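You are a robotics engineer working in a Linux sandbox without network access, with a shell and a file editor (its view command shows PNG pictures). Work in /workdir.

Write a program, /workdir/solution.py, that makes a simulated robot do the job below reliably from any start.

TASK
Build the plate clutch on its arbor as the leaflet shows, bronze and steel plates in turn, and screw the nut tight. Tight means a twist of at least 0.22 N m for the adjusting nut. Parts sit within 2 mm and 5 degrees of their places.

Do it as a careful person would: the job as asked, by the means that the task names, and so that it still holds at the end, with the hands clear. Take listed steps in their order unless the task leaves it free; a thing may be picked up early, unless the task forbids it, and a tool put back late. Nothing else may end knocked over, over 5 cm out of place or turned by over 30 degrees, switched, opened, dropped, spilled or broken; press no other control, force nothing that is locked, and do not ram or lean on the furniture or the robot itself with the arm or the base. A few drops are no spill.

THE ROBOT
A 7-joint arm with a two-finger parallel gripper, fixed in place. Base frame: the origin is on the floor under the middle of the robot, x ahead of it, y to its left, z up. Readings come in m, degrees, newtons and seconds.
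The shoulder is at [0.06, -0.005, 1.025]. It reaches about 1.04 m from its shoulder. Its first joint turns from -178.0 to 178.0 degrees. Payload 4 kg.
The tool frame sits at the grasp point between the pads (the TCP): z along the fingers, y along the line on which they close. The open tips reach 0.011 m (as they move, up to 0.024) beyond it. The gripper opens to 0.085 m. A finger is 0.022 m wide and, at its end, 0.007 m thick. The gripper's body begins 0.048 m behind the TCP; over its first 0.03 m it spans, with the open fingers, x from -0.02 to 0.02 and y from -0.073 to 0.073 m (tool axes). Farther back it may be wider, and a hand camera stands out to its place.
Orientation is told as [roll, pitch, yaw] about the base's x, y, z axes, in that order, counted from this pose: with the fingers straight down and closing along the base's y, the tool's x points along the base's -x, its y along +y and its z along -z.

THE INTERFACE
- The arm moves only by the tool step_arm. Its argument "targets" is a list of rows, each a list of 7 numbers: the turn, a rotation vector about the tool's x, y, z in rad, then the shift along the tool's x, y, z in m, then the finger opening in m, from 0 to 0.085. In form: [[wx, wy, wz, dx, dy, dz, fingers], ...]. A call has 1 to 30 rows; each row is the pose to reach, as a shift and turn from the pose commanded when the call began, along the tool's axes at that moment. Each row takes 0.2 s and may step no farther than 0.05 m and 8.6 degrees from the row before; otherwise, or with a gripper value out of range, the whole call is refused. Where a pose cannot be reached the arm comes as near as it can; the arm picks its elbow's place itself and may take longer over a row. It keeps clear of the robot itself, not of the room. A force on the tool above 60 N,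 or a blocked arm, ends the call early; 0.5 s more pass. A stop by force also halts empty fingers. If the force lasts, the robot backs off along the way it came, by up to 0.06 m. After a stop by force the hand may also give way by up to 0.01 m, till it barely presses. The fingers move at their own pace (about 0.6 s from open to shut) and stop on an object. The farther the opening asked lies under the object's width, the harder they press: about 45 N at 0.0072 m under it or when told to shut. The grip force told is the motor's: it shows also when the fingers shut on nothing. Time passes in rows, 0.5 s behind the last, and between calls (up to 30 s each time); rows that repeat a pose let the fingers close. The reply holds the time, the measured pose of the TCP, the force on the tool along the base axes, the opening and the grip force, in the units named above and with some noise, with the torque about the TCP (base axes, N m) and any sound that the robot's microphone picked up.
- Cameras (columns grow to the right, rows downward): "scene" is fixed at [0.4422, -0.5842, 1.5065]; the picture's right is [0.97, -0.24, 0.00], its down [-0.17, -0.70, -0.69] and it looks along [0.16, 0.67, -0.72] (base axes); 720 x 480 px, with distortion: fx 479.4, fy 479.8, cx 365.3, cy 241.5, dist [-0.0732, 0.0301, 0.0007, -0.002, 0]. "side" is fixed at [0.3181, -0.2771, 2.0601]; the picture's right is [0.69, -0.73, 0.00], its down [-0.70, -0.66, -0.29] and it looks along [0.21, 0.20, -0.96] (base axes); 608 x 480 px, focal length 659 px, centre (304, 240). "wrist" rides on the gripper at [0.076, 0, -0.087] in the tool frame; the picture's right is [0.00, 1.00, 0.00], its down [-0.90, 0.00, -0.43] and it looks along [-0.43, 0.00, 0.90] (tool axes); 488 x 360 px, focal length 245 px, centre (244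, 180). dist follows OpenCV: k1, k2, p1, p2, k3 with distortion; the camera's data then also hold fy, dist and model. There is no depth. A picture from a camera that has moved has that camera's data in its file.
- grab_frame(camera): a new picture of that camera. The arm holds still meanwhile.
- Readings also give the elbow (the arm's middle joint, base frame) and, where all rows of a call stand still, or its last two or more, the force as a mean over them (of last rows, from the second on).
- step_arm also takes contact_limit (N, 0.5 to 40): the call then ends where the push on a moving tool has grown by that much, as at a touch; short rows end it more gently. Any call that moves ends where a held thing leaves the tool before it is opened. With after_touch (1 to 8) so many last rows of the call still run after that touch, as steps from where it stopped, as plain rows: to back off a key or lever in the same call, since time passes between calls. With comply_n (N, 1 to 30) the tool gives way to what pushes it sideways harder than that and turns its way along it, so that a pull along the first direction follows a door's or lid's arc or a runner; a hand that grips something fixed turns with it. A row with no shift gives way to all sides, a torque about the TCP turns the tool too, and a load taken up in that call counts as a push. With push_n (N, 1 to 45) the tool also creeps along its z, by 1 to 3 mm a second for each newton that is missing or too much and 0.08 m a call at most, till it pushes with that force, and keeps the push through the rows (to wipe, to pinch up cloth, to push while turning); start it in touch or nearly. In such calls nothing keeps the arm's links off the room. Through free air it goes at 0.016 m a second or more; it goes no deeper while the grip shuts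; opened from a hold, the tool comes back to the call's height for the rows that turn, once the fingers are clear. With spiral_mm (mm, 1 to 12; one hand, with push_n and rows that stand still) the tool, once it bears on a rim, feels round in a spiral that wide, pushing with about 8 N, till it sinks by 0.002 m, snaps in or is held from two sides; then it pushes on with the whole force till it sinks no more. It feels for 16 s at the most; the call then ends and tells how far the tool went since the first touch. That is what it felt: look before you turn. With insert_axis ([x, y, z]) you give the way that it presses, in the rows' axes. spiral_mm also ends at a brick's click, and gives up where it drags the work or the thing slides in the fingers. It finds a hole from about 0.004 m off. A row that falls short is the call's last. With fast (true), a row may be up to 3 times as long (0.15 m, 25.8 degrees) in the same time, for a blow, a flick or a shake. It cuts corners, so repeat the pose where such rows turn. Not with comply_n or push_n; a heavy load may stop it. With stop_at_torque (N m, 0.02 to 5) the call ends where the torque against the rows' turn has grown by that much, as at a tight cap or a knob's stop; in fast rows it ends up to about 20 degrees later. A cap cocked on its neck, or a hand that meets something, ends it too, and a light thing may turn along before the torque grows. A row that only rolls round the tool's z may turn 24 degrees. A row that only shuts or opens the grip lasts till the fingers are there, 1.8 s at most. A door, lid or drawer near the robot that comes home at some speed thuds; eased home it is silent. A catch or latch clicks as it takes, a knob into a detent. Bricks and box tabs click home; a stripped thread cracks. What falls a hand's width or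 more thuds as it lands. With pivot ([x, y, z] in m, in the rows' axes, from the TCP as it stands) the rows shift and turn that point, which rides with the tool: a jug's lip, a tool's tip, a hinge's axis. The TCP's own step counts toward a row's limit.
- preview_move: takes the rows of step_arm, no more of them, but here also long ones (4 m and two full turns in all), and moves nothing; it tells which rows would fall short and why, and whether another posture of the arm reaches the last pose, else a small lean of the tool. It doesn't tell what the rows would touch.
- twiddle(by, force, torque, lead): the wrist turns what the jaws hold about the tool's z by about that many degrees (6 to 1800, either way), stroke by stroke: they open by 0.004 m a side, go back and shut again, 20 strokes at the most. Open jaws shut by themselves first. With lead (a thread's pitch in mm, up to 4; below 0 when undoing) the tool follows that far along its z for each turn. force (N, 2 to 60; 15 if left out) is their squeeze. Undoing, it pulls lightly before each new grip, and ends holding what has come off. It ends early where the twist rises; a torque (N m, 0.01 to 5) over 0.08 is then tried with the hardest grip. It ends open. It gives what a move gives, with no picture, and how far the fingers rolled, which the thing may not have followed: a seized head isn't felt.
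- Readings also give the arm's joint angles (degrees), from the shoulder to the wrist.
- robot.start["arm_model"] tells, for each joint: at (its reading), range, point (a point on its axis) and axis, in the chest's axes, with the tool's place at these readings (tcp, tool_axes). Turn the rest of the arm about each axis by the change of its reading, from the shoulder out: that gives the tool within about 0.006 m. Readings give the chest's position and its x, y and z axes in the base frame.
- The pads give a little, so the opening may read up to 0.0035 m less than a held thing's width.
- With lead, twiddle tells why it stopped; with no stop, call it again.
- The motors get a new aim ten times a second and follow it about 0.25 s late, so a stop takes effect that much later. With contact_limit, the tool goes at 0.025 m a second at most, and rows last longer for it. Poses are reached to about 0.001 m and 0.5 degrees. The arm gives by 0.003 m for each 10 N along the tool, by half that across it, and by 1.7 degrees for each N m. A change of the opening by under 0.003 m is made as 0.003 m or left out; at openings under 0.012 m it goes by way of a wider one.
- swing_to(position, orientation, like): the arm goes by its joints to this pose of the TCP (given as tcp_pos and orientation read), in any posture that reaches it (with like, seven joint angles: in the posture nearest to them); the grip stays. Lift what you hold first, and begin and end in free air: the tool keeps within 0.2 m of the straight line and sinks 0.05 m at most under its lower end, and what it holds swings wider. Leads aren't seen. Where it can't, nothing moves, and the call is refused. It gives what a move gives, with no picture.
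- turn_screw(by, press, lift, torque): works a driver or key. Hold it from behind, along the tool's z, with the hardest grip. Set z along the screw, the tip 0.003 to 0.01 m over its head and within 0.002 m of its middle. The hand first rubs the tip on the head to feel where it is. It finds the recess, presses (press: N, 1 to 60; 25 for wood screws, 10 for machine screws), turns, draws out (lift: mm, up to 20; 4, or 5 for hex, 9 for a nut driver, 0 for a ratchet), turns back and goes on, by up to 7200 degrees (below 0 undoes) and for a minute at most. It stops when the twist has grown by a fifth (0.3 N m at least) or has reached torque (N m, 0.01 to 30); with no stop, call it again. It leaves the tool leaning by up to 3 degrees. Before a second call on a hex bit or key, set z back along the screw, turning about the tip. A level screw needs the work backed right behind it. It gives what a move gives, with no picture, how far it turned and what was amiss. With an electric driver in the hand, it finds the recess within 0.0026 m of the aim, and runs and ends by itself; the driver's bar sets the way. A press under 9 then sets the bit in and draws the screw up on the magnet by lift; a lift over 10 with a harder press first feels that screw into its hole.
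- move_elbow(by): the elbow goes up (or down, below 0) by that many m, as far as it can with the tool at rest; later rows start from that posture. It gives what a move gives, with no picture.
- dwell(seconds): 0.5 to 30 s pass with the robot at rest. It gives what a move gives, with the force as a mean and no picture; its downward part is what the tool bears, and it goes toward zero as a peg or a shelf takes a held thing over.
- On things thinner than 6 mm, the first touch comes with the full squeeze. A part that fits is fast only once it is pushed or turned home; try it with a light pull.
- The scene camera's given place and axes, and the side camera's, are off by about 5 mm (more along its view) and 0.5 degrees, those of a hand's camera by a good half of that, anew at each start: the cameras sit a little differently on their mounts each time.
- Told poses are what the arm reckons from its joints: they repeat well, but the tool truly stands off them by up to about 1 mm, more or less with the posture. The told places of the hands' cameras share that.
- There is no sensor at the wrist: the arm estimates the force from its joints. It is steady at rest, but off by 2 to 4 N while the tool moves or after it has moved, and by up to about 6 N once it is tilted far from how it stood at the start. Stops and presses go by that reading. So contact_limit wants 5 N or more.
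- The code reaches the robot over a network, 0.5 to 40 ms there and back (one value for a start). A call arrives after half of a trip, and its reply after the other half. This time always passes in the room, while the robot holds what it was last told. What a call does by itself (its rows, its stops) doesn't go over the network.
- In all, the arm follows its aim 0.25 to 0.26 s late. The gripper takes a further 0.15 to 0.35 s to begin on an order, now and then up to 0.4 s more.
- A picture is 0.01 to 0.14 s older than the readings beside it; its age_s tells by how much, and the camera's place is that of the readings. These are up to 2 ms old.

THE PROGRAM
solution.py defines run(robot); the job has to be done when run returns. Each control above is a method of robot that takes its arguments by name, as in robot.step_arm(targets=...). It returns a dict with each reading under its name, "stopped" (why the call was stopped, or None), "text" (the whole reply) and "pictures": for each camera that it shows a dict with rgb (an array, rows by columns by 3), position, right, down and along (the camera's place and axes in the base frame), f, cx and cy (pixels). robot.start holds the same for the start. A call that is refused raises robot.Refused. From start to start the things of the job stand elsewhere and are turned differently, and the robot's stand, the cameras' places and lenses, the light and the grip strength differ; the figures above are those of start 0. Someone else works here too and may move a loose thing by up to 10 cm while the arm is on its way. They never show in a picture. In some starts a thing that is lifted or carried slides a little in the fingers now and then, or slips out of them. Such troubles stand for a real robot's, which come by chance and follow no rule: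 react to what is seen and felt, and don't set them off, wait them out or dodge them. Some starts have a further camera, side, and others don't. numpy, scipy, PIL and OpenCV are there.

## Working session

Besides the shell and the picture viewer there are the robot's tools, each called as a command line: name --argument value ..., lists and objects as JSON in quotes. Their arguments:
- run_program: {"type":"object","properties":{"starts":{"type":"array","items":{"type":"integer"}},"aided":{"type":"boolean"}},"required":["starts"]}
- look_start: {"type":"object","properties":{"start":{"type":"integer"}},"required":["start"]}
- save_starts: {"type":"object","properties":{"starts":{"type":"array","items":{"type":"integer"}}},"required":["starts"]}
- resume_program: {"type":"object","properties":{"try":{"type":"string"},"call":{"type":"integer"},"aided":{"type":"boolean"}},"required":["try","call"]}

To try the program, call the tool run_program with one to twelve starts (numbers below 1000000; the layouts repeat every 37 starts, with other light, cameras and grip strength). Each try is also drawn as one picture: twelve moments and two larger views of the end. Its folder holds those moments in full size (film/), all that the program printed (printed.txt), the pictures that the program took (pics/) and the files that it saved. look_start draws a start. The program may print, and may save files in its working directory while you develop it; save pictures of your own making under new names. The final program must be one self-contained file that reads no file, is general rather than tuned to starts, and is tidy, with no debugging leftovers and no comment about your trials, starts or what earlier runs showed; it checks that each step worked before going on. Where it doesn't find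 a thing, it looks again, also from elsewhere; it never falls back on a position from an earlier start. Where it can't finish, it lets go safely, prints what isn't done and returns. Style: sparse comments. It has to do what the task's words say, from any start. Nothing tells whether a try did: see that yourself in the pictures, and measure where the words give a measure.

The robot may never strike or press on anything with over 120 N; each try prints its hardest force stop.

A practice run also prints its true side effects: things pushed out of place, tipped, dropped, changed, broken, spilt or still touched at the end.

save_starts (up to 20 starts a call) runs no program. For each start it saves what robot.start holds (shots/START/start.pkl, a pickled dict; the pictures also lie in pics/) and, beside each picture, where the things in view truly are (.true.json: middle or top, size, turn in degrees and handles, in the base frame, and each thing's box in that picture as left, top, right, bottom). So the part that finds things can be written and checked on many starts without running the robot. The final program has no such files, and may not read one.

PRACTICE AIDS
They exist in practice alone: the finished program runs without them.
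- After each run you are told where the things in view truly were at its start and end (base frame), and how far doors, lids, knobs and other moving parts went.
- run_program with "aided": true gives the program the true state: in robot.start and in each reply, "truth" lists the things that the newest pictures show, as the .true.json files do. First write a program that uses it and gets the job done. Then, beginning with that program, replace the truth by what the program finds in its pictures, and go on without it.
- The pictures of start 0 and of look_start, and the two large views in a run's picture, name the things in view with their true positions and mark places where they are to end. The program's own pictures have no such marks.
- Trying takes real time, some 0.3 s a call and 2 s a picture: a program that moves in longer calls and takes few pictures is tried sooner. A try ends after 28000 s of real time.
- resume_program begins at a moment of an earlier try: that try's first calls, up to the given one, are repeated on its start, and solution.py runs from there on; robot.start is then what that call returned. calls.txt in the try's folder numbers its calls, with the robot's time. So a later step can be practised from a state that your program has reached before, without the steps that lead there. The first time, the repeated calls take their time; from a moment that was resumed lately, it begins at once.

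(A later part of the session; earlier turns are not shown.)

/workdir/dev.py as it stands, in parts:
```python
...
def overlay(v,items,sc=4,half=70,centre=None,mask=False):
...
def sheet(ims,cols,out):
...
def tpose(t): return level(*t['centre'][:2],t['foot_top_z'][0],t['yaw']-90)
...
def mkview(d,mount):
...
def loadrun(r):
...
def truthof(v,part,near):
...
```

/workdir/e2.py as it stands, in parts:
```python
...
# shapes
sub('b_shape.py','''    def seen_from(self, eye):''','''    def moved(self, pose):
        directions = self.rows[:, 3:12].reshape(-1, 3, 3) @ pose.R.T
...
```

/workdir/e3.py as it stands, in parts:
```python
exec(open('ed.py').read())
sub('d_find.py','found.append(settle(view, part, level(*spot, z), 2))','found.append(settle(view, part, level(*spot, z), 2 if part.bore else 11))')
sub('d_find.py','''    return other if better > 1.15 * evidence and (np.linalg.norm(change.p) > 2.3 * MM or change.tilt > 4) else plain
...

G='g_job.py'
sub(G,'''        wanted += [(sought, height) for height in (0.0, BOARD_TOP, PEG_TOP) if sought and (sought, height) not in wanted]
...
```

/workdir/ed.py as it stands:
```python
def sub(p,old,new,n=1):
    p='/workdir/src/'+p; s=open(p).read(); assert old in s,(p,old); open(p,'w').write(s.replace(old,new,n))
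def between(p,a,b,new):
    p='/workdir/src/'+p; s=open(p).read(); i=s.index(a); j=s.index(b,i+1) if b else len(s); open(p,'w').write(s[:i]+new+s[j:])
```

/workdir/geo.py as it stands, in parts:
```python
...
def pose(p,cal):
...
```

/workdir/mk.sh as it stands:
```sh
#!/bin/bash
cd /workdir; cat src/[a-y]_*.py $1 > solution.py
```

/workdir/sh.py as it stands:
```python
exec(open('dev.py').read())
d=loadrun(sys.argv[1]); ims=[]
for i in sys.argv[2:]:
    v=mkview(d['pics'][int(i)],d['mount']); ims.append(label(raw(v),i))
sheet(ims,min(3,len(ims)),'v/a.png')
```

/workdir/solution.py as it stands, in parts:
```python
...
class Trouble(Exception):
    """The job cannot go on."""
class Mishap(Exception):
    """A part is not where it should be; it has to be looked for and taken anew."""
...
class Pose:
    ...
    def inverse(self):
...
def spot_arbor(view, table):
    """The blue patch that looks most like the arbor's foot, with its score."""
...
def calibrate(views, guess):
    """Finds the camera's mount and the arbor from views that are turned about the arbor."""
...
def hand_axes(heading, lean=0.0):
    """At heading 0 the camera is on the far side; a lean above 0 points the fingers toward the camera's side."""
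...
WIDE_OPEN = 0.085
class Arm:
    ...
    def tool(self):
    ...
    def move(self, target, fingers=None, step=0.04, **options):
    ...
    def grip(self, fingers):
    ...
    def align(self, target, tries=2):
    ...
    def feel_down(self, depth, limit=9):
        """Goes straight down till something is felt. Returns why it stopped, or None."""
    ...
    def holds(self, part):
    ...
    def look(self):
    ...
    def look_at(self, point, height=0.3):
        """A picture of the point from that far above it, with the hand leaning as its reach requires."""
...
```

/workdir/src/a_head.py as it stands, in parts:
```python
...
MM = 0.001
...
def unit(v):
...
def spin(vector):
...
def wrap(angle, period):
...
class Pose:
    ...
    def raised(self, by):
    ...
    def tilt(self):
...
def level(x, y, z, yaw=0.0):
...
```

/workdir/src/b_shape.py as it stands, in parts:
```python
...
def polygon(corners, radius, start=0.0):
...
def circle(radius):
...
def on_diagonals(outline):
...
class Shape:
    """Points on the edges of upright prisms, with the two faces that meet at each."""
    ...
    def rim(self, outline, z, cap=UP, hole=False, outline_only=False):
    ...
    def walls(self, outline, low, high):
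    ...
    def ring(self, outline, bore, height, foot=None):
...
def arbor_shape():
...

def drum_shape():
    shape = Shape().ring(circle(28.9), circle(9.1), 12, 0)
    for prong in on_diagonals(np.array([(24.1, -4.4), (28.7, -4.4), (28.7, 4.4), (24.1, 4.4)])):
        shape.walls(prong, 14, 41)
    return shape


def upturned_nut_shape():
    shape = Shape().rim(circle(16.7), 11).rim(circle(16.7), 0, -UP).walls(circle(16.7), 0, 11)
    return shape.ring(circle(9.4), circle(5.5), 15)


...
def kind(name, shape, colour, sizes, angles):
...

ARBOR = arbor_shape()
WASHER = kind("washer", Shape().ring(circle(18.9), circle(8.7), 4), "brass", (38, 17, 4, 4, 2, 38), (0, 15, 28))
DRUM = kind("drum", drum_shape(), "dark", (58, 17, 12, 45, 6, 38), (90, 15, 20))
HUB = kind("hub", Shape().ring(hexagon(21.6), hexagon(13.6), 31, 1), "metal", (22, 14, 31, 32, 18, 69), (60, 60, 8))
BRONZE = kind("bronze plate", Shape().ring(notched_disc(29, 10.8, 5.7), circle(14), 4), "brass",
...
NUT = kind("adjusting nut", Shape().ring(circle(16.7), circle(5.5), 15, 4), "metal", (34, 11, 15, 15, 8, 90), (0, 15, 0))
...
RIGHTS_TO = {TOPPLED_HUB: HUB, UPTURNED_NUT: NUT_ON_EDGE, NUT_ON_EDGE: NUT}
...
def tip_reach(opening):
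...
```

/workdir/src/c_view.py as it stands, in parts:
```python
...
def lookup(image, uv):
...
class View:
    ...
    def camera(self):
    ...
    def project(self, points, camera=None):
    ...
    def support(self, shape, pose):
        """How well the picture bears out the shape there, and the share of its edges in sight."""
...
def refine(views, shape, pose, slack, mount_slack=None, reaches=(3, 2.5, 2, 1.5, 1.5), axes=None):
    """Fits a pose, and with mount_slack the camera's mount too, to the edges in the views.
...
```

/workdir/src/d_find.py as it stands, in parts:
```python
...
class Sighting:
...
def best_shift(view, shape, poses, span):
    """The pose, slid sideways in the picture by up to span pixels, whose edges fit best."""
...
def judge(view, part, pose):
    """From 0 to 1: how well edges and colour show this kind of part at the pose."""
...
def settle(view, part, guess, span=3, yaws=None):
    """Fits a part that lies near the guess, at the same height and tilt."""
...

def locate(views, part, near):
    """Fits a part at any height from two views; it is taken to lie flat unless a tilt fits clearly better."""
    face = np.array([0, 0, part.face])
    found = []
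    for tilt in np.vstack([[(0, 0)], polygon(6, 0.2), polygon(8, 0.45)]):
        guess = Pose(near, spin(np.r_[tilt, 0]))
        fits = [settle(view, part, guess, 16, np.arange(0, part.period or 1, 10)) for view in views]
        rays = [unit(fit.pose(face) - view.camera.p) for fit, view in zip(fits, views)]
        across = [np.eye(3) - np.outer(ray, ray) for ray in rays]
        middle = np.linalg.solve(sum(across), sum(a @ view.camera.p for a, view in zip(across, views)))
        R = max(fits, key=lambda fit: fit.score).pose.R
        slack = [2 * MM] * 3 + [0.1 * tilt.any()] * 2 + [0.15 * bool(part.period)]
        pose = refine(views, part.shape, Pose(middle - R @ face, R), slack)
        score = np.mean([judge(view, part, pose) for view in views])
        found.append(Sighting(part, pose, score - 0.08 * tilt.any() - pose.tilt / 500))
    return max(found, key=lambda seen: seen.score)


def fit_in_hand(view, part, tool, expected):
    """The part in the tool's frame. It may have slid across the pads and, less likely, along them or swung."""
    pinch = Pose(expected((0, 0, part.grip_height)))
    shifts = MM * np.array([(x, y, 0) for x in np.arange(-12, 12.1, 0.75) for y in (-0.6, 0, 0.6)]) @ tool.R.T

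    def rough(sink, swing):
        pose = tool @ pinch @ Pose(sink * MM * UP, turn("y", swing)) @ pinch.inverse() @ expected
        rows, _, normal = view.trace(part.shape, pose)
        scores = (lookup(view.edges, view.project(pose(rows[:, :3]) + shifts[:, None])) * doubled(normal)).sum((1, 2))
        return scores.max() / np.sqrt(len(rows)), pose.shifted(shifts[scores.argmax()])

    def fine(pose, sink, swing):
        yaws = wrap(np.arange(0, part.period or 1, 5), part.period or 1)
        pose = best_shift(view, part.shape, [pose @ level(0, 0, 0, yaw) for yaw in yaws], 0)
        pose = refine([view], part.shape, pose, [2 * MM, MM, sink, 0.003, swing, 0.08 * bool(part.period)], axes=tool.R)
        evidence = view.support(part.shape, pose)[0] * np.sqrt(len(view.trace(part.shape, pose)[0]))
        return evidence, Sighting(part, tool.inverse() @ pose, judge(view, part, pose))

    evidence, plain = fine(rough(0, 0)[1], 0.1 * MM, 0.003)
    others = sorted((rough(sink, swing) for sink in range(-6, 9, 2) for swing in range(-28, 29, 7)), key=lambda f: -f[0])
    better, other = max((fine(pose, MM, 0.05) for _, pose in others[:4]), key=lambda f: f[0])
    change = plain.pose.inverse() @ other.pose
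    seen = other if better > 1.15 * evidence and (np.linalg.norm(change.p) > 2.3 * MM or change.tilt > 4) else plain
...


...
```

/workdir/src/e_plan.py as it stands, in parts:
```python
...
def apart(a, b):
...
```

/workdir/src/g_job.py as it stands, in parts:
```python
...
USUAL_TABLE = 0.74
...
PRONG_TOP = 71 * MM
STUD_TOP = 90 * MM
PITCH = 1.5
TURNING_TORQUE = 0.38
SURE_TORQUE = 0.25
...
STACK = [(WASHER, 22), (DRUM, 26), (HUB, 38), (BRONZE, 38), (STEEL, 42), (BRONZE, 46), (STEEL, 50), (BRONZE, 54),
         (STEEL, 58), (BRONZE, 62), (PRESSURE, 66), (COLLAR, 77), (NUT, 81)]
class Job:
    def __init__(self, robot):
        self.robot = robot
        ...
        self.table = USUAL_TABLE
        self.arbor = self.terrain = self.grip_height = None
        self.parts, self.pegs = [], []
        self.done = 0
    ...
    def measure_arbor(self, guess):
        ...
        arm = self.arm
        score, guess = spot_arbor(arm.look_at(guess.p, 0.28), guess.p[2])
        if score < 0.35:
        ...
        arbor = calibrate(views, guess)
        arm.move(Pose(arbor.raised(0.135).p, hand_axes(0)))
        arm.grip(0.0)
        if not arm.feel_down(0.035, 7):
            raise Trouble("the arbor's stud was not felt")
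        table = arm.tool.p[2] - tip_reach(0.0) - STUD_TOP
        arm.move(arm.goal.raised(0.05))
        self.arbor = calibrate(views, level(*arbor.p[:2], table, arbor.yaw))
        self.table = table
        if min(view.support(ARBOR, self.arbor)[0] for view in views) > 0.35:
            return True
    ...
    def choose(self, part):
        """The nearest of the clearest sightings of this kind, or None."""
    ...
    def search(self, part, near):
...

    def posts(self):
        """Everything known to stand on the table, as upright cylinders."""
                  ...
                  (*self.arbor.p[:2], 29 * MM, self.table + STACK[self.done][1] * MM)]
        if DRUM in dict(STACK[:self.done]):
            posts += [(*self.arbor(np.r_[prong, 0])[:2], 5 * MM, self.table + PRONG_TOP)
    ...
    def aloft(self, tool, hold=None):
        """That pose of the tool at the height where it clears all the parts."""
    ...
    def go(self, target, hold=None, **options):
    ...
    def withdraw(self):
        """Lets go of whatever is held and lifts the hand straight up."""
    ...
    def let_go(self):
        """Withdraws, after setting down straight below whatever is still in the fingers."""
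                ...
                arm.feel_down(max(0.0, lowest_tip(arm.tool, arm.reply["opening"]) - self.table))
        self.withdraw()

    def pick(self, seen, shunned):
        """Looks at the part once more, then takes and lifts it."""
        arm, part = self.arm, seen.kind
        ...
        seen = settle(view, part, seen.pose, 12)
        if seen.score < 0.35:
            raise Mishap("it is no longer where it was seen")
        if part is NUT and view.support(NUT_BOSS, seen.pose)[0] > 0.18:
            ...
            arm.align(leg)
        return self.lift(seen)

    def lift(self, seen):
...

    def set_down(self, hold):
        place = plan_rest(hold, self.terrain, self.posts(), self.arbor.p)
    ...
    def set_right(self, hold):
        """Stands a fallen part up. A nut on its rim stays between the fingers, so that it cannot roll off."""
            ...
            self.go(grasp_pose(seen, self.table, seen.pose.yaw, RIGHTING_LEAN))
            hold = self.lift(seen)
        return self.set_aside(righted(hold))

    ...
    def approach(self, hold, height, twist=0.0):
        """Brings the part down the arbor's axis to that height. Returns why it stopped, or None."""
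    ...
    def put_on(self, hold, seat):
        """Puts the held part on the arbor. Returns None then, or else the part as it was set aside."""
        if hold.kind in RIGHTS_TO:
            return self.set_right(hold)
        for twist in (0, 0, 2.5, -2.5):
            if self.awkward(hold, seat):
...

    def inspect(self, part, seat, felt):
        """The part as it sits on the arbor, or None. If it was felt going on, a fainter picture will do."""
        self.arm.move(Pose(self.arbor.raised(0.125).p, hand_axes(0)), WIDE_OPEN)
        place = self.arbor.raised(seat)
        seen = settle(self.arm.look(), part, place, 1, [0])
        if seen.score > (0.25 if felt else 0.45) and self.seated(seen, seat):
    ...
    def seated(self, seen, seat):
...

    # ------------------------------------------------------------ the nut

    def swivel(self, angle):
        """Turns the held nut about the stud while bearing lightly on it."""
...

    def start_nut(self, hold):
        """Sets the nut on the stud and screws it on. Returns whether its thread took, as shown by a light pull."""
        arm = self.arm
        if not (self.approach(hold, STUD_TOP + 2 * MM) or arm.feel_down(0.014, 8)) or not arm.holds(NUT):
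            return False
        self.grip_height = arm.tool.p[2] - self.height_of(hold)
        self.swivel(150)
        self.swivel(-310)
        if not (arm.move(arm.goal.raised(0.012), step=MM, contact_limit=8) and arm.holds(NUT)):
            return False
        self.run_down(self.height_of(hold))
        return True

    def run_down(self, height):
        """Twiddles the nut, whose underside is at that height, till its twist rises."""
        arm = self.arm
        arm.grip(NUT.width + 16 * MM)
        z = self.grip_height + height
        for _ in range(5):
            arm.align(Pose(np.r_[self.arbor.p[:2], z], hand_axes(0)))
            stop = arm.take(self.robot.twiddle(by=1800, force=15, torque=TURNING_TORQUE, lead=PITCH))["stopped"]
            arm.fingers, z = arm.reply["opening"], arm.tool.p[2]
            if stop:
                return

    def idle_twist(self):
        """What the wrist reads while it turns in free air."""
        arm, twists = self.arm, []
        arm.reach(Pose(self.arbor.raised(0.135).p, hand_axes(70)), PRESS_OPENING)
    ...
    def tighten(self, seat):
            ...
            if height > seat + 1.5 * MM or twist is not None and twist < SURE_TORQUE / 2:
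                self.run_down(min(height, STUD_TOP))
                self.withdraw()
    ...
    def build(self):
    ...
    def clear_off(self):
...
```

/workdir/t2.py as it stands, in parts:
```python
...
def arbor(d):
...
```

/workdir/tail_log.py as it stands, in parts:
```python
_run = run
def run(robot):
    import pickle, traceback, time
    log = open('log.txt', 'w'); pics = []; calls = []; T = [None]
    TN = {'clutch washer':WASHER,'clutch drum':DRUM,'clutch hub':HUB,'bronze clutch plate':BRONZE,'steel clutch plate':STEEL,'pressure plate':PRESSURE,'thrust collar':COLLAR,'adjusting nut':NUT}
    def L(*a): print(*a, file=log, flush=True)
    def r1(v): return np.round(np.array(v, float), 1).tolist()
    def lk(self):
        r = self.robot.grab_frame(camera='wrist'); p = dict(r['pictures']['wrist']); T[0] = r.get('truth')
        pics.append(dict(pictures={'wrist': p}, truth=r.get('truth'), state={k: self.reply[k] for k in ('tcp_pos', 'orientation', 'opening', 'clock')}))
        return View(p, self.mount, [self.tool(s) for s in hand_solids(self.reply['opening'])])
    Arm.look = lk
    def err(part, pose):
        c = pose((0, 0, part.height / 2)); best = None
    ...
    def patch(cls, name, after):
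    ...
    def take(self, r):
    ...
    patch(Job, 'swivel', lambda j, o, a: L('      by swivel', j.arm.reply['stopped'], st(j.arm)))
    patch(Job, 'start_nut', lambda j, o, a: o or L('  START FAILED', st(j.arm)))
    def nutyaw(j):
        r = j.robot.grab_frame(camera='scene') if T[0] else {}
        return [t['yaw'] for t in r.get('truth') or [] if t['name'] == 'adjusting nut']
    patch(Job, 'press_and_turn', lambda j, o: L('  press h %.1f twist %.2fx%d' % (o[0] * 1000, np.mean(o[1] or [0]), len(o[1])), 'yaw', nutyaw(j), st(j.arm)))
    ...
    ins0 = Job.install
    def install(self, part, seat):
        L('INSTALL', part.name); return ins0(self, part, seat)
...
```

```bash
cd /workdir && cat > t1.py <<'E'
exec(open('dev.py').read())
d=loadrun('038_start45')
for i in (33,36,40,45,110,113,115,116,117,118,119,122,125,-1):
    T=d['pics'][i]['truth']; T=[t for t in T if np.hypot(t['centre'][0]-.725,t['centre'][1]+.14)<.02]
    print(i,[(t['name'][:9],t['centre'],t['yaw'],t['tilt']) for t in T if 'washer' not in t['name']][:5])
E
python3 t1.py; python3 sh.py 038_start44 47 48 49 && cp v/a.png v/b.png && python3 sh.py 038_start47 41 42 43 && python3 -c "
import cv2,numpy as np
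cv2.imwrite('/workdir/v/a.png',np.vstack([cv2.imread('/workdir/v/b.png'),cv2.imread('/workdir/v/a.png')]))"
```

```text
33 [('clutch dr', [0.725, -0.14, 0.788], 90.0, 0), ('clutch hu', [0.725, -0.14, 0.794], -30.0, 0), ('bronze cl', [0.726, -0.14, 0.78], -90.0, 0)]
36 [('clutch dr', [0.725, -0.14, 0.788], 90.0, 0), ('clutch hu', [0.725, -0.14, 0.794], -31.0, 0), ('steel clu', [0.725, -0.14, 0.784], -91.0, 0), ('bronze cl', [0.726, -0.14, 0.78], -90.0, 0)]
40 [('clutch dr', [0.725, -0.14, 0.788], 90.0, 0), ('clutch hu', [0.725, -0.14, 0.794], -31.0, 0), ('bronze cl', [0.724, -0.133, 0.813], -88.0, 2), ('steel clu', [0.725, -0.14, 0.784], -91.0, 0), ('bronze cl', [0.726, -0.14, 0.78], -90.0, 0)]
45 [('clutch dr', [0.725, -0.14, 0.788], 73.0, 0), ('clutch hu', [0.725, -0.14, 0.794], -31.0, 0), ('steel clu', [0.725, -0.14, 0.784], -95.0, 0), ('bronze cl', [0.725, -0.14, 0.78], -107.0, 0)]
110 [('clutch dr', [0.725, -0.14, 0.788], 72.0, 0), ('clutch hu', [0.725, -0.14, 0.794], -31.0, 0), ('bronze cl', [0.724, -0.139, 0.841], -179.0, 180), ('steel clu', [0.725, -0.14, 0.784], -93.0, 0), ('bronze cl', [0.725, -0.14, 0.78], -108.0, 0)]
113 [('clutch dr', [0.725, -0.14, 0.788], 74.0, 0), ('clutch hu', [0.725, -0.14, 0.794], -30.0, 0), ('bronze cl', [0.727, -0.134, 0.813], 179.0, 178), ('steel clu', [0.725, -0.14, 0.784], -89.0, 0), ('bronze cl', [0.725, -0.141, 0.78], -106.0, 0)]
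115 [('clutch dr', [0.725, -0.14, 0.788], 74.0, 0), ('clutch hu', [0.725, -0.14, 0.794], -30.0, 0), ('bronze cl', [0.724, -0.141, 0.843], 180.0, 178), ('steel clu', [0.725, -0.14, 0.784], -89.0, 0), ('bronze cl', [0.725, -0.141, 0.78], -106.0, 0)]
116 [('clutch dr', [0.725, -0.14, 0.788], 76.0, 0), ('clutch hu', [0.725, -0.14, 0.794], -30.0, 0), ('bronze cl', [0.725, -0.14, 0.843], 179.0, 178), ('steel clu', [0.725, -0.14, 0.784], -88.0, 0), ('bronze cl', [0.725, -0.141, 0.78], -104.0, 0)]
117 [('clutch dr', [0.725, -0.141, 0.788], 77.0, 0), ('clutch hu', [0.725, -0.14, 0.794], -30.0, 0), ('bronze cl', [0.726, -0.141, 0.842], 179.0, 179), ('steel clu', [0.725, -0.14, 0.784], -89.0, 0), ('bronze cl', [0.724, -0.141, 0.78], -103.0, 0)]
118 [('clutch dr', [0.725, -0.14, 0.788], 80.0, 0), ('clutch hu', [0.725, -0.14, 0.794], -30.0, 0), ('bronze cl', [0.724, -0.139, 0.843], 179.0, 177), ('steel clu', [0.725, -0.14, 0.784], -87.0, 0), ('bronze cl', [0.724, -0.141, 0.78], -100.0, 0)]
119 [('clutch dr', [0.725, -0.14, 0.788], 86.0, 0), ('clutch hu', [0.725, -0.14, 0.794], -28.0, 0), ('bronze cl', [0.725, -0.139, 0.788], 176.0, 180), ('steel clu', [0.725, -0.14, 0.784], -86.0, 0), ('bronze cl', [0.725, -0.14, 0.78], -94.0, 0)]
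122 [('clutch dr', [0.725, -0.14, 0.788], 86.0, 0), ('clutch hu', [0.725, -0.14, 0.794], -31.0, 0), ('bronze cl', [0.725, -0.139, 0.788], 176.0, 180), ('steel clu', [0.725, -0.14, 0.784], -88.0, 0), ('bronze cl', [0.725, -0.14, 0.78], -94.0, 0)]
125 [('clutch dr', [0.725, -0.14, 0.788], 90.0, 0), ('clutch hu', [0.725, -0.14, 0.794], -27.0, 0), ('bronze cl', [0.725, -0.139, 0.788], -180.0, 180), ('steel clu', [0.725, -0.14, 0.784], -84.0, 0), ('bronze cl', [0.725, -0.141, 0.78], -90.0, 0)]
-1 [('clutch dr', [0.725, -0.14, 0.788], 90.0, 0), ('clutch hu', [0.725, -0.14, 0.794], -28.0, 0), ('bronze cl', [0.725, -0.139, 0.788], 179.0, 180), ('steel clu', [0.725, -0.14, 0.784], -85.0, 0), ('bronze cl', [0.725, -0.141, 0.78], -90.0, 0)]
```

View /workdir/v/a.png

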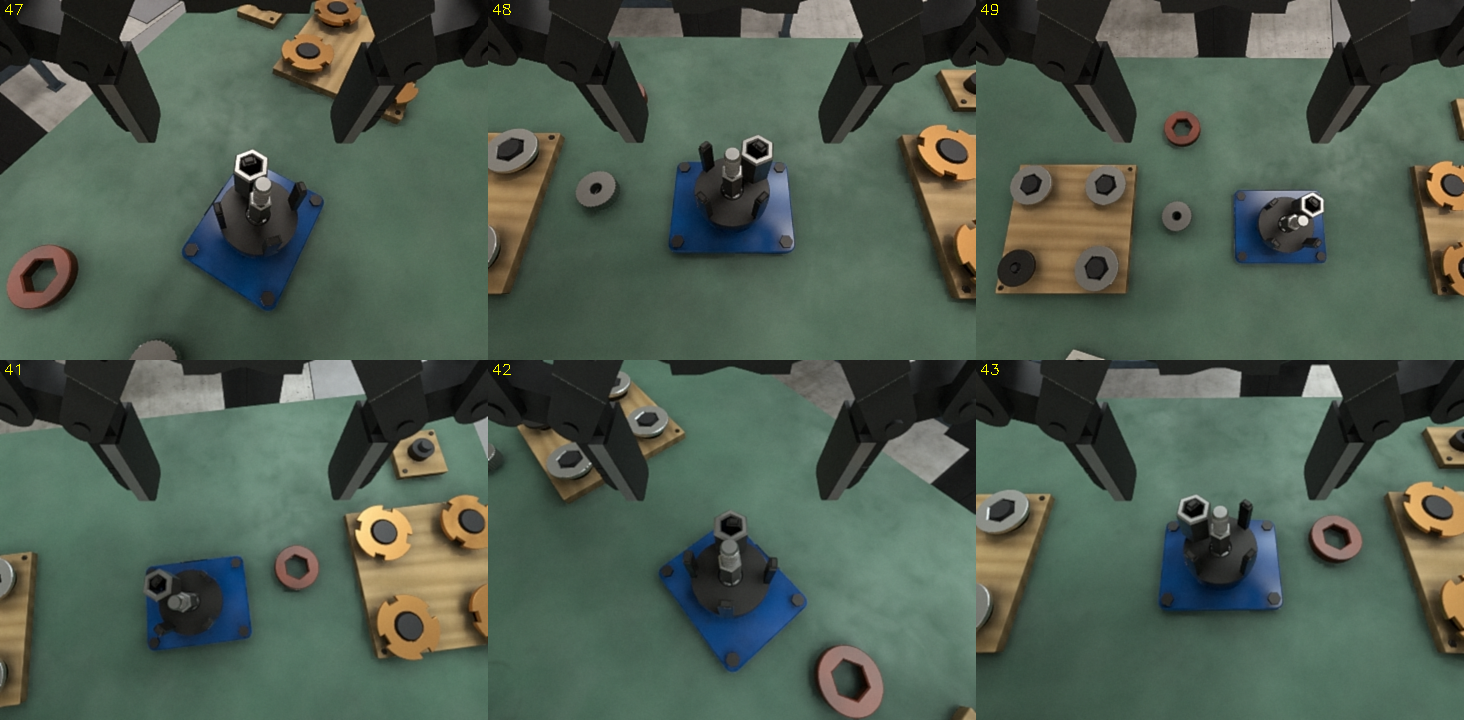

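```bash
cd /workdir && cat > t1.py <<'E'
exec(open('dev.py').read())
ims=[]
for r,I in (('038_start44',(47,48,49,50)),('038_start47',(41,42,43,44,45))):
    d=loadrun(r)
    for i in I:
        v=mkview(d['pics'][i],d['mount']); t=truthof(v,HUB,d['arbor'][0]); P=tpose(t)
        s=settle(v,HUB,P,3)
        face=np.c_[polygon(24,(HUB.width+HUB.bore)/4),np.full(24,HUB.face)]; uv=v.project(s.pose(face))
        print(r,i,round(s.score,2),np.round(v.support(HUB.shape,s.pose),2),[round(float(lookup(v.colours[c],uv).mean()),2) for c in ('metal','dark')],(s.pose.p-P.p)*1000,lookup(v.rgb,uv).mean(0))
        ims.append(overlay(v,[(HUB.shape,s.pose)],4,35,s.pose((0,0,.02))))
sheet(ims,5,'v/a.png')
E
python3 t1.py
```

```text
038_start44 47 0.44 [0.44 1.  ] [1.0, 0.0] [-0.75  0.14  0.  ] [233.4  229.84 222.84]
038_start44 48 0.55 [0.55 1.  ] [1.0, 0.0] [0.17 0.02 0.  ] [194.65 190.53 183.39]
038_start44 49 0.52 [0.52 1.  ] [1.0, 0.0] [-0.14  0.7   0.  ] [236.72 234.45 229.57]
038_start44 50 0.69 [0.69 1.  ] [1.0, 1.0] [-0.4   0.85  0.  ] [100.24  96.87  91.43]
038_start47 41 0.59 [0.59 1.  ] [0.98, 1.0] [-1.03  0.8   0.  ] [90.16 91.71 86.84]
038_start47 42 0.25 [0.25 1.  ] [1.0, 0.87] [-1.   -0.02  0.  ] [106.81 108.76 103.96]
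038_start47 43 0.53 [0.53 1.  ] [1.0, 0.02] [-0.84  0.03  0.  ] [167.51 171.93 167.57]
038_start47 44 0.61 [0.61 1.  ] [1.0, 0.0] [-1.21  0.25  0.  ] [173.01 177.83 174.43]
038_start47 45 0.48 [0.48 1.  ] [1.0, 1.0] [-1.27  0.56  0.  ] [84.4  85.87 81.92]
```

View /workdir/v/a.png

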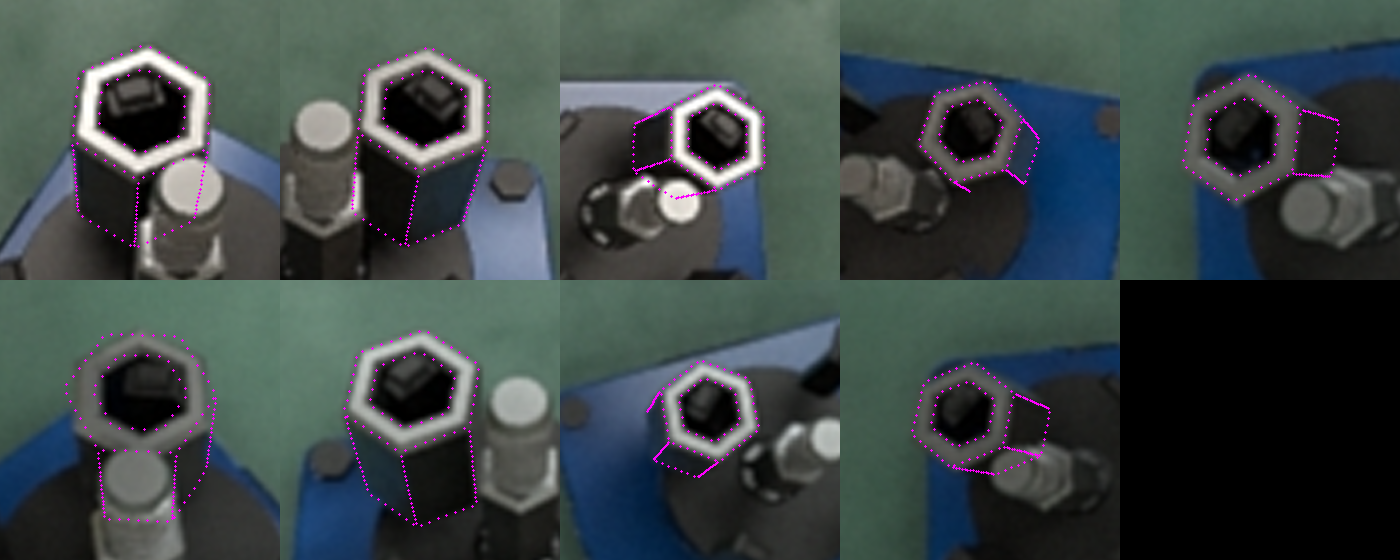

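```bash
cd /workdir && cat > e1.py <<'E'
exec(open('ed.py').read())
between('b_shape.py','def drum_shape','def upturned_nut_shape','''def with_prongs(shape, low):
    for prong in on_diagonals(np.array([(24.1, -4.4), (28.7, -4.4), (28.7, 4.4), (24.1, 4.4)])):
        shape.walls(prong, low, 41)
    return shape


''')
sub('b_shape.py','''DRUM = kind("drum", drum_shape(), "dark", (58, 17, 12, 45, 6, 38), (90, 15, 20))''','''DRUM = kind("drum", with_prongs(Shape().ring(circle(28.9), circle(9.1), 12, 0), 14), "dark",
            (58, 17, 12, 45, 6, 38), (90, 15, 20))''')
between('d_find.py','def locate','def fit_in_hand','''def locate(views, part, near):
    """Fits a part at any height from two views; it is taken to lie flat unless a tilt fits clearly better."""
    face = np.array([0, 0, part.face])

    def fit(place, tilt):
        guess = Pose(place, spin(np.r_[tilt, 0]))
        fits = [settle(view, part, guess, 16, np.arange(0, part.period or 1, 10)) for view in views]
        rays = [unit(seen.pose(face) - view.camera.p) for seen, view in zip(fits, views)]
        across = [np.eye(3) - np.outer(ray, ray) for ray in rays]
        middle = np.linalg.solve(sum(across), sum(a @ view.camera.p for a, view in zip(across, views)))
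        R = max(fits, key=lambda seen: seen.score).pose.R
        slack = [2 * MM] * 3 + [0.1 * tilt.any()] * 2 + [0.15 * bool(part.period)]
        pose = refine(views, part.shape, Pose(middle - R @ face, R), slack)
        score = np.mean([judge(view, part, pose) for view in views])
        return Sighting(part, pose, score - 0.08 * tilt.any() - pose.tilt / 500)

    tilts = np.vstack([[(0, 0)], polygon(6, 0.2), polygon(8, 0.45)])
    best = max((fit(near, tilt) for tilt in tilts), key=lambda seen: seen.score)
    return max(best, fit(best.pose(face) - face, tilts[0]), key=lambda seen: seen.score)


''')
E
python3 e1.py; cat > t1.py <<'E'
exec(open('dev.py').read())
def tips():
    s=Shape()
    for pr in on_diagonals(np.array([(24.1, -4.4), (28.7, -4.4), (28.7, 4.4), (24.1, 4.4)])): s.walls(pr,28,43).rim(pr,42)
    return s
SH={'walls14':with_prongs(Shape(),14),'walls28':with_prongs(Shape(),28),'tips':tips()}
R={k:[] for k in SH}
for r in sorted(glob.glob('runs/03[048]_*')):
    d=loadrun(r[5:])
    if d['mount'] is None: continue
    A=Pose(*d['arbor'])
    for i,p in enumerate(d['pics']):
        st=p['state']
        if np.linalg.norm(np.array(st['tcp_pos'])-A.raised(.125).p)>.003 or st['opening']<.08 or i<8: continue
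        v=mkview(p,d['mount']); t=truthof(v,DRUM,A.p)
        if not t or apart(np.array(t['centre']),A.p)>.003 or abs(t['centre'][2]-.788)>.002: continue
        n=sum(apart(np.array(q['centre']),A.p)<.03 for q in v.truth)
        for k,sh in SH.items():
            P=best_shift(v,sh,[A.raised(.026)@level(0,0,0,y) for y in np.arange(-45,45,1.5)],0)
            R[k].append((wrap(P.yaw-t['yaw'],90),v.support(sh,P)[0],n,wrap(t['yaw'],90)))
for k,a in R.items():
    a=np.array(a); print(k,len(a),'bad',(abs(a[:,0])>3).sum(),'sd',a[abs(a[:,0])<=3,0].std(),'mean',a[abs(a[:,0])<=3,0].mean(),'sup good',np.percentile(a[abs(a[:,0])<=3,1],[1,10,50]))
    print(a[abs(a[:,0])>3][:14].tolist() if 0 else a[abs(a[:,0])>3][:14].T); print(a[abs(a[:,3])>9].T)
E
python3 t1.py
```

```text
walls14 299 bad 34 sd 0.7032384200572571 mean -0.014262685831733762 sup good [0.12 0.2  0.47]
[[ 22.54  13.29 -29.95  -3.95  17.99  -4.51 -22.99  22.01  11.51  -3.49  21.03  21.03  -4.47 -41.42]
 [  0.25   0.19   0.29   0.26   0.21   0.15   0.23   0.2    0.2    0.24   0.24   0.19   0.13   0.26]
 [ 11.    13.    12.    13.    11.    12.    11.    12.    13.    13.    11.    12.    13.    10.  ]
 [  0.    -3.     0.    -2.     0.     0.     0.     0.    -6.    -4.     0.     0.     0.    -2.  ]]
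[[  0.49   0.49   0.41  -2.09]
 [  0.54   0.78   0.55   0.22]
 [  2.     2.     5.     6.  ]
 [ 10.    10.   -17.   -16.  ]]
walls28 299 bad 38 sd 0.6453239994082309 mean -0.008177557983043617 sup good [0.14 0.2  0.57]
[[-18.46  -3.21 -43.45 -23.95  -3.95 -40.51 -16.51 -43.99 -15.49  21.03 -44.97 -43.47 -19.47 -41.42]
 [  0.27   0.21   0.25   0.18   0.27   0.13   0.18   0.2    0.23   0.15   0.19   0.19   0.19   0.24]
 [ 13.    13.    11.    12.    13.    11.    13.    11.    13.    10.    11.    12.    13.    10.  ]
 [ -4.    -3.     0.     0.    -2.     0.     0.     0.    -6.     0.     0.     0.     0.    -2.  ]]
[[  0.49   0.49   0.41   0.91]
 [  0.57   0.77   0.66   0.19]
 [  2.     2.     5.     6.  ]
 [ 10.    10.   -17.   -16.  ]]
tips 299 bad 11 sd 0.4203516463916253 mean -9.122743734854864e-05 sup good [0.2  0.24 0.5 ]
[[-40.51 -44.97 -20.97 -40.45  43.14 -19.21  40.46 -22.47 -22.44 -22.44  21.35]
 [  0.17   0.24   0.2    0.21   0.25   0.25   0.26   0.19   0.16   0.17   0.22]
 [ 11.    11.    13.    11.    11.    11.    13.    11.    11.    12.    11.  ]
 [  0.     0.     0.     0.     0.     0.    -3.     0.     0.     0.     0.  ]]
[[  0.49   0.49   0.41   0.91]
 [  0.51   0.57   0.56   0.22]
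 [  2.     2.     5.     6.  ]
 [ 10.    10.   -17.   -16.  ]]
```

```bash
cd /workdir && cat > e1.py <<'E'
exec(open('ed.py').read())
between('b_shape.py','def with_prongs','def upturned_nut_shape','''PRONGS = on_diagonals(np.array([(24.1, -4.4), (28.7, -4.4), (28.7, 4.4), (24.1, 4.4)]))


def drum_shape():
    shape = Shape().ring(circle(28.9), circle(9.1), 12, 0)
    for prong in PRONGS:
        shape.walls(prong, 14, 41)
    return shape


def prong_tips_shape():
    shape = Shape()
    for prong in PRONGS:
        shape.walls(prong, 28, 43).rim(prong, 42)
    return shape


''')
between('b_shape.py','DRUM = kind(','HUB = kind','''DRUM = kind("drum", drum_shape(), "dark", (58, 17, 12, 45, 6, 38), (90, 15, 20))
''')
sub('b_shape.py','ARBOR = arbor_shape()\n','ARBOR = arbor_shape()\nPRONG_TIPS = prong_tips_shape()\n')
G='g_job.py'
sub(G,'self.arbor = self.terrain = self.grip_height = None','self.arbor = self.terrain = None')
sub(G,'''spot_arbor(arm.look_at(guess.p, 0.28), guess.p[2])''','''spot_arbor(arm.look_at(guess.p, 0.28), USUAL_TABLE)''')
sub(G,'''        arm.move(Pose(arbor.raised(0.135).p, hand_axes(0)))
        arm.grip(0.0)
        if not arm.feel_down(0.035, 7):
            raise Trouble("the arbor's stud was not felt")
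        table = arm.tool.p[2] - tip_reach(0.0) - STUD_TOP
        arm.move(arm.goal.raised(0.05))
        self.arbor = calibrate(views, level(*arbor.p[:2], table, arbor.yaw))
        self.table = table
        if min(''','''        arm.move(Pose(arbor.raised(0.15).p, hand_axes(0)))
        arm.grip(0.0)
        felt = arm.feel_down(0.07, 7)
        self.table = arm.tool.p[2] - tip_reach(0.0) - STUD_TOP
        arm.move(arm.goal.raised(0.05))
        self.arbor = calibrate(views, level(*arbor.p[:2], self.table, arbor.yaw))
        if felt and min(''')
sub(G,'''        """Looks at the part once more, then takes and lifts it."""''','''        """Looks at the part once more, then takes hold of it."""''')
sub(G,'if seen.score < 0.35:\n            raise Mishap("it is no longer','if seen.score < 0.22:\n            raise Mishap("it is no longer')
between(G,'        return self.lift(seen)\n','    def set_down','''        return self.clasp(seen)

    def clasp(self, seen):
        """Shuts the fingers on the part. Returns it as it should sit in the tool's frame."""
        arm, part = self.arm, seen.kind
        arm.grip(0.0)
        if not arm.holds(part):
            raise Mishap("the fingers missed it")
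        hold = Sighting(part, arm.tool.inverse() @ seen.pose, seen.score)
        hold.pose.p[1] -= hold.pose((0, 0, part.grip_height))[1]
        return hold

    def lift(self, hold):
        self.go(self.arm.goal.raised(0.02), hold, step=0.007)
        self.go(self.aloft(self.arm.goal, hold), hold, step=0.02)

''')
sub(G,'''            hold = self.lift(seen)
''','''            hold = self.clasp(seen)
            self.lift(hold)
''')
sub(G,'''        if hold.kind in RIGHTS_TO:
            return self.set_right(hold)
''','''        if hold.kind is NUT and apart(self.arm.tool.p, self.arbor.p) < 4 * MM and self.screw_on():
            return self.withdraw()
        self.lift(hold)
        if hold.kind in RIGHTS_TO:
            return self.set_right(hold)
''')
sub(G,'''                self.withdraw()
                return None
''','''                return self.withdraw()
''')
between(G,'    def install','    # ------------------------------------------------------------ the nut','''    def true_drum(self):
        """Turns the drum back by its prongs if something has knocked it round."""
        arm, place = self.arm, self.arbor.raised(dict(STACK)[DRUM] * MM)
        view = self.look_at_stack()
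        drum = best_shift(view, PRONG_TIPS, [place @ level(0, 0, 0, yaw) for yaw in np.arange(-45, 45, 1.5)], 0)
        off = (place.inverse() @ drum).yaw
        if abs(off) < 2.5 or view.support(PRONG_TIPS, drum)[0] < 0.3:
            return
        grasp = Pose(self.arbor.raised(PRONG_TOP - 9 * MM + tip_reach(DRUM.width)).p,
                     hand_axes(drum.yaw - 45 * np.sign(off)))
        arm.align(grasp.raised(0.03))
        if not arm.move(grasp, DRUM.width + 14 * MM, step=5 * MM, contact_limit=9):
            arm.grip(0.0)
            arm.move(grasp @ level(0, 0, 0, off))
        self.withdraw()

    def install(self, part, seat):
        """Brings a part of this kind to its seat, taking it anew as often as is needed."""
        seen, near, shunned = self.choose(part), self.arbor.p, []
        for attempt in range(10):
            if attempt and self.has(DRUM) and (seen is None or apart(seen.pose.p, self.arbor.p) > 0.05):
                self.true_drum()
            seen = seen or self.search(part, near)
            try:
                seen = self.put_on(self.pick(seen, shunned), seat)
                near, felt = self.arm.tool.p, True
            except (Mishap, self.robot.Refused) as mishap:
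                print(f"{part.name}: {mishap}")
                seen, near, felt = None, self.arm.tool.p, False
                self.let_go()
            if seen is None and apart(near, self.arbor.p) < 0.05:
                seen = self.inspect(part, seat, felt)
                if seen and (felt if part is NUT else self.seated(seen, seat)):
                    return
        raise Trouble(f"the {part.name} could not be put on")

''')
sub(G,'''    def inspect(self, part, seat, felt):''','''    def look_at_stack(self):
        self.arm.move(Pose(self.arbor.raised(0.125).p, hand_axes(0)), WIDE_OPEN)
        return self.arm.look()

    def inspect(self, part, seat, felt):''')
sub(G,'''        self.arm.move(Pose(self.arbor.raised(0.125).p, hand_axes(0)), WIDE_OPEN)
        place = self.arbor.raised(seat)
        seen = settle(self.arm.look(), part''','''        place = self.arbor.raised(seat)
        seen = settle(self.look_at_stack(), part''')
sub(G,'''    def posts(self):''','''    def has(self, part):
        return part in dict(STACK[:self.done])

    def posts(self):''')
sub(G,'if DRUM in dict(STACK[:self.done]):','if self.has(DRUM):')
between(G,'    def start_nut','    def idle_twist','''    def start_nut(self, hold):
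        """Sets the nut on the stud and screws it on. Returns whether its thread took."""
        met = self.approach(hold, STUD_TOP + 2 * MM) or self.arm.feel_down(0.014, 8)
        return met and self.arm.holds(NUT) and self.screw_on()

    def screw_on(self):
        """Starts the thread and runs the nut down, unless a light pull still lifts it off."""
        arm = self.arm
        self.swivel(45)
        self.swivel(-205)
        if not arm.move(arm.goal.raised(0.016), step=2 * MM, contact_limit=8) and arm.holds(NUT):
            return False
        self.run_down(THREAD_START)
        return True

    def run_down(self, height):
        """Twiddles the nut, whose underside is at that height, till its twist rises."""
        arm = self.arm
        arm.grip(NUT.width + 16 * MM)
        z = self.table + height + 4.5 * MM + tip_reach(NUT.width)
        for _ in range(5):
            arm.align(Pose(np.r_[self.arbor.p[:2], z], hand_axes(0)))
            stop = arm.take(self.robot.twiddle(by=1800, force=15, torque=TURNING_TORQUE, lead=PITCH))["stopped"]
            arm.fingers, z = arm.reply["opening"], arm.tool.p[2]
            if stop:
                return

''')
sub(G,'self.run_down(min(height, STUD_TOP))','self.run_down(min(height, THREAD_START))')
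sub(G,'PITCH = 1.5\n','THREAD_START = 88 * MM\nPITCH = 1.5\n')
open('src/h_run.py','w').write('''

def run(robot):
    job = Job(robot)
    try:
        job.build()
        print("The clutch is built and its nut is tight.")
    except (Trouble, robot.Refused) as trouble:
        print(f"Stopped: {trouble}. Not done: {', '.join(part.name for part, _ in STACK[job.done:])}.")
    finally:
        job.clear_off()
''')
E
python3 e1.py; python3 - <<'E'
s=open('/workdir/tail_log.py').read()
s=s.replace("patch(Job, 'start_nut',","patch(Job, 'true_drum', lambda j, o: L('  TRUE_DRUM #%d' % (len(pics) - 1), [t['yaw'] for t in T[0] or [] if t['name'] == 'clutch drum'], st(j.arm)))\n    patch(Job, 'screw_on', lambda j, o: o or L('  PULLED OFF', st(j.arm)))\n    patch(Job, 'start_nut',")
s=s.replace("return [t['yaw'] for t in r.get('truth') or [] if t['name'] == 'adjusting nut']","return [t['yaw'] for t in r.get('truth') or [] if t['name'] == 'adjusting nut']")
open('/workdir/tail_log.py','w').write(s)
E
tail -5 src/g_job.py; ./mk.sh tail_log.py; python3 -c "import ast;ast.parse(open('solution.py').read())"; python3 -m pyflakes solution.py 2>/dev/null | head
```

```text
            self.done += 1

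    def clear_off(self):
        self.let_go()
        self.arm.move(self.arm.goal.raised(0.05), WIDE_OPEN)
```

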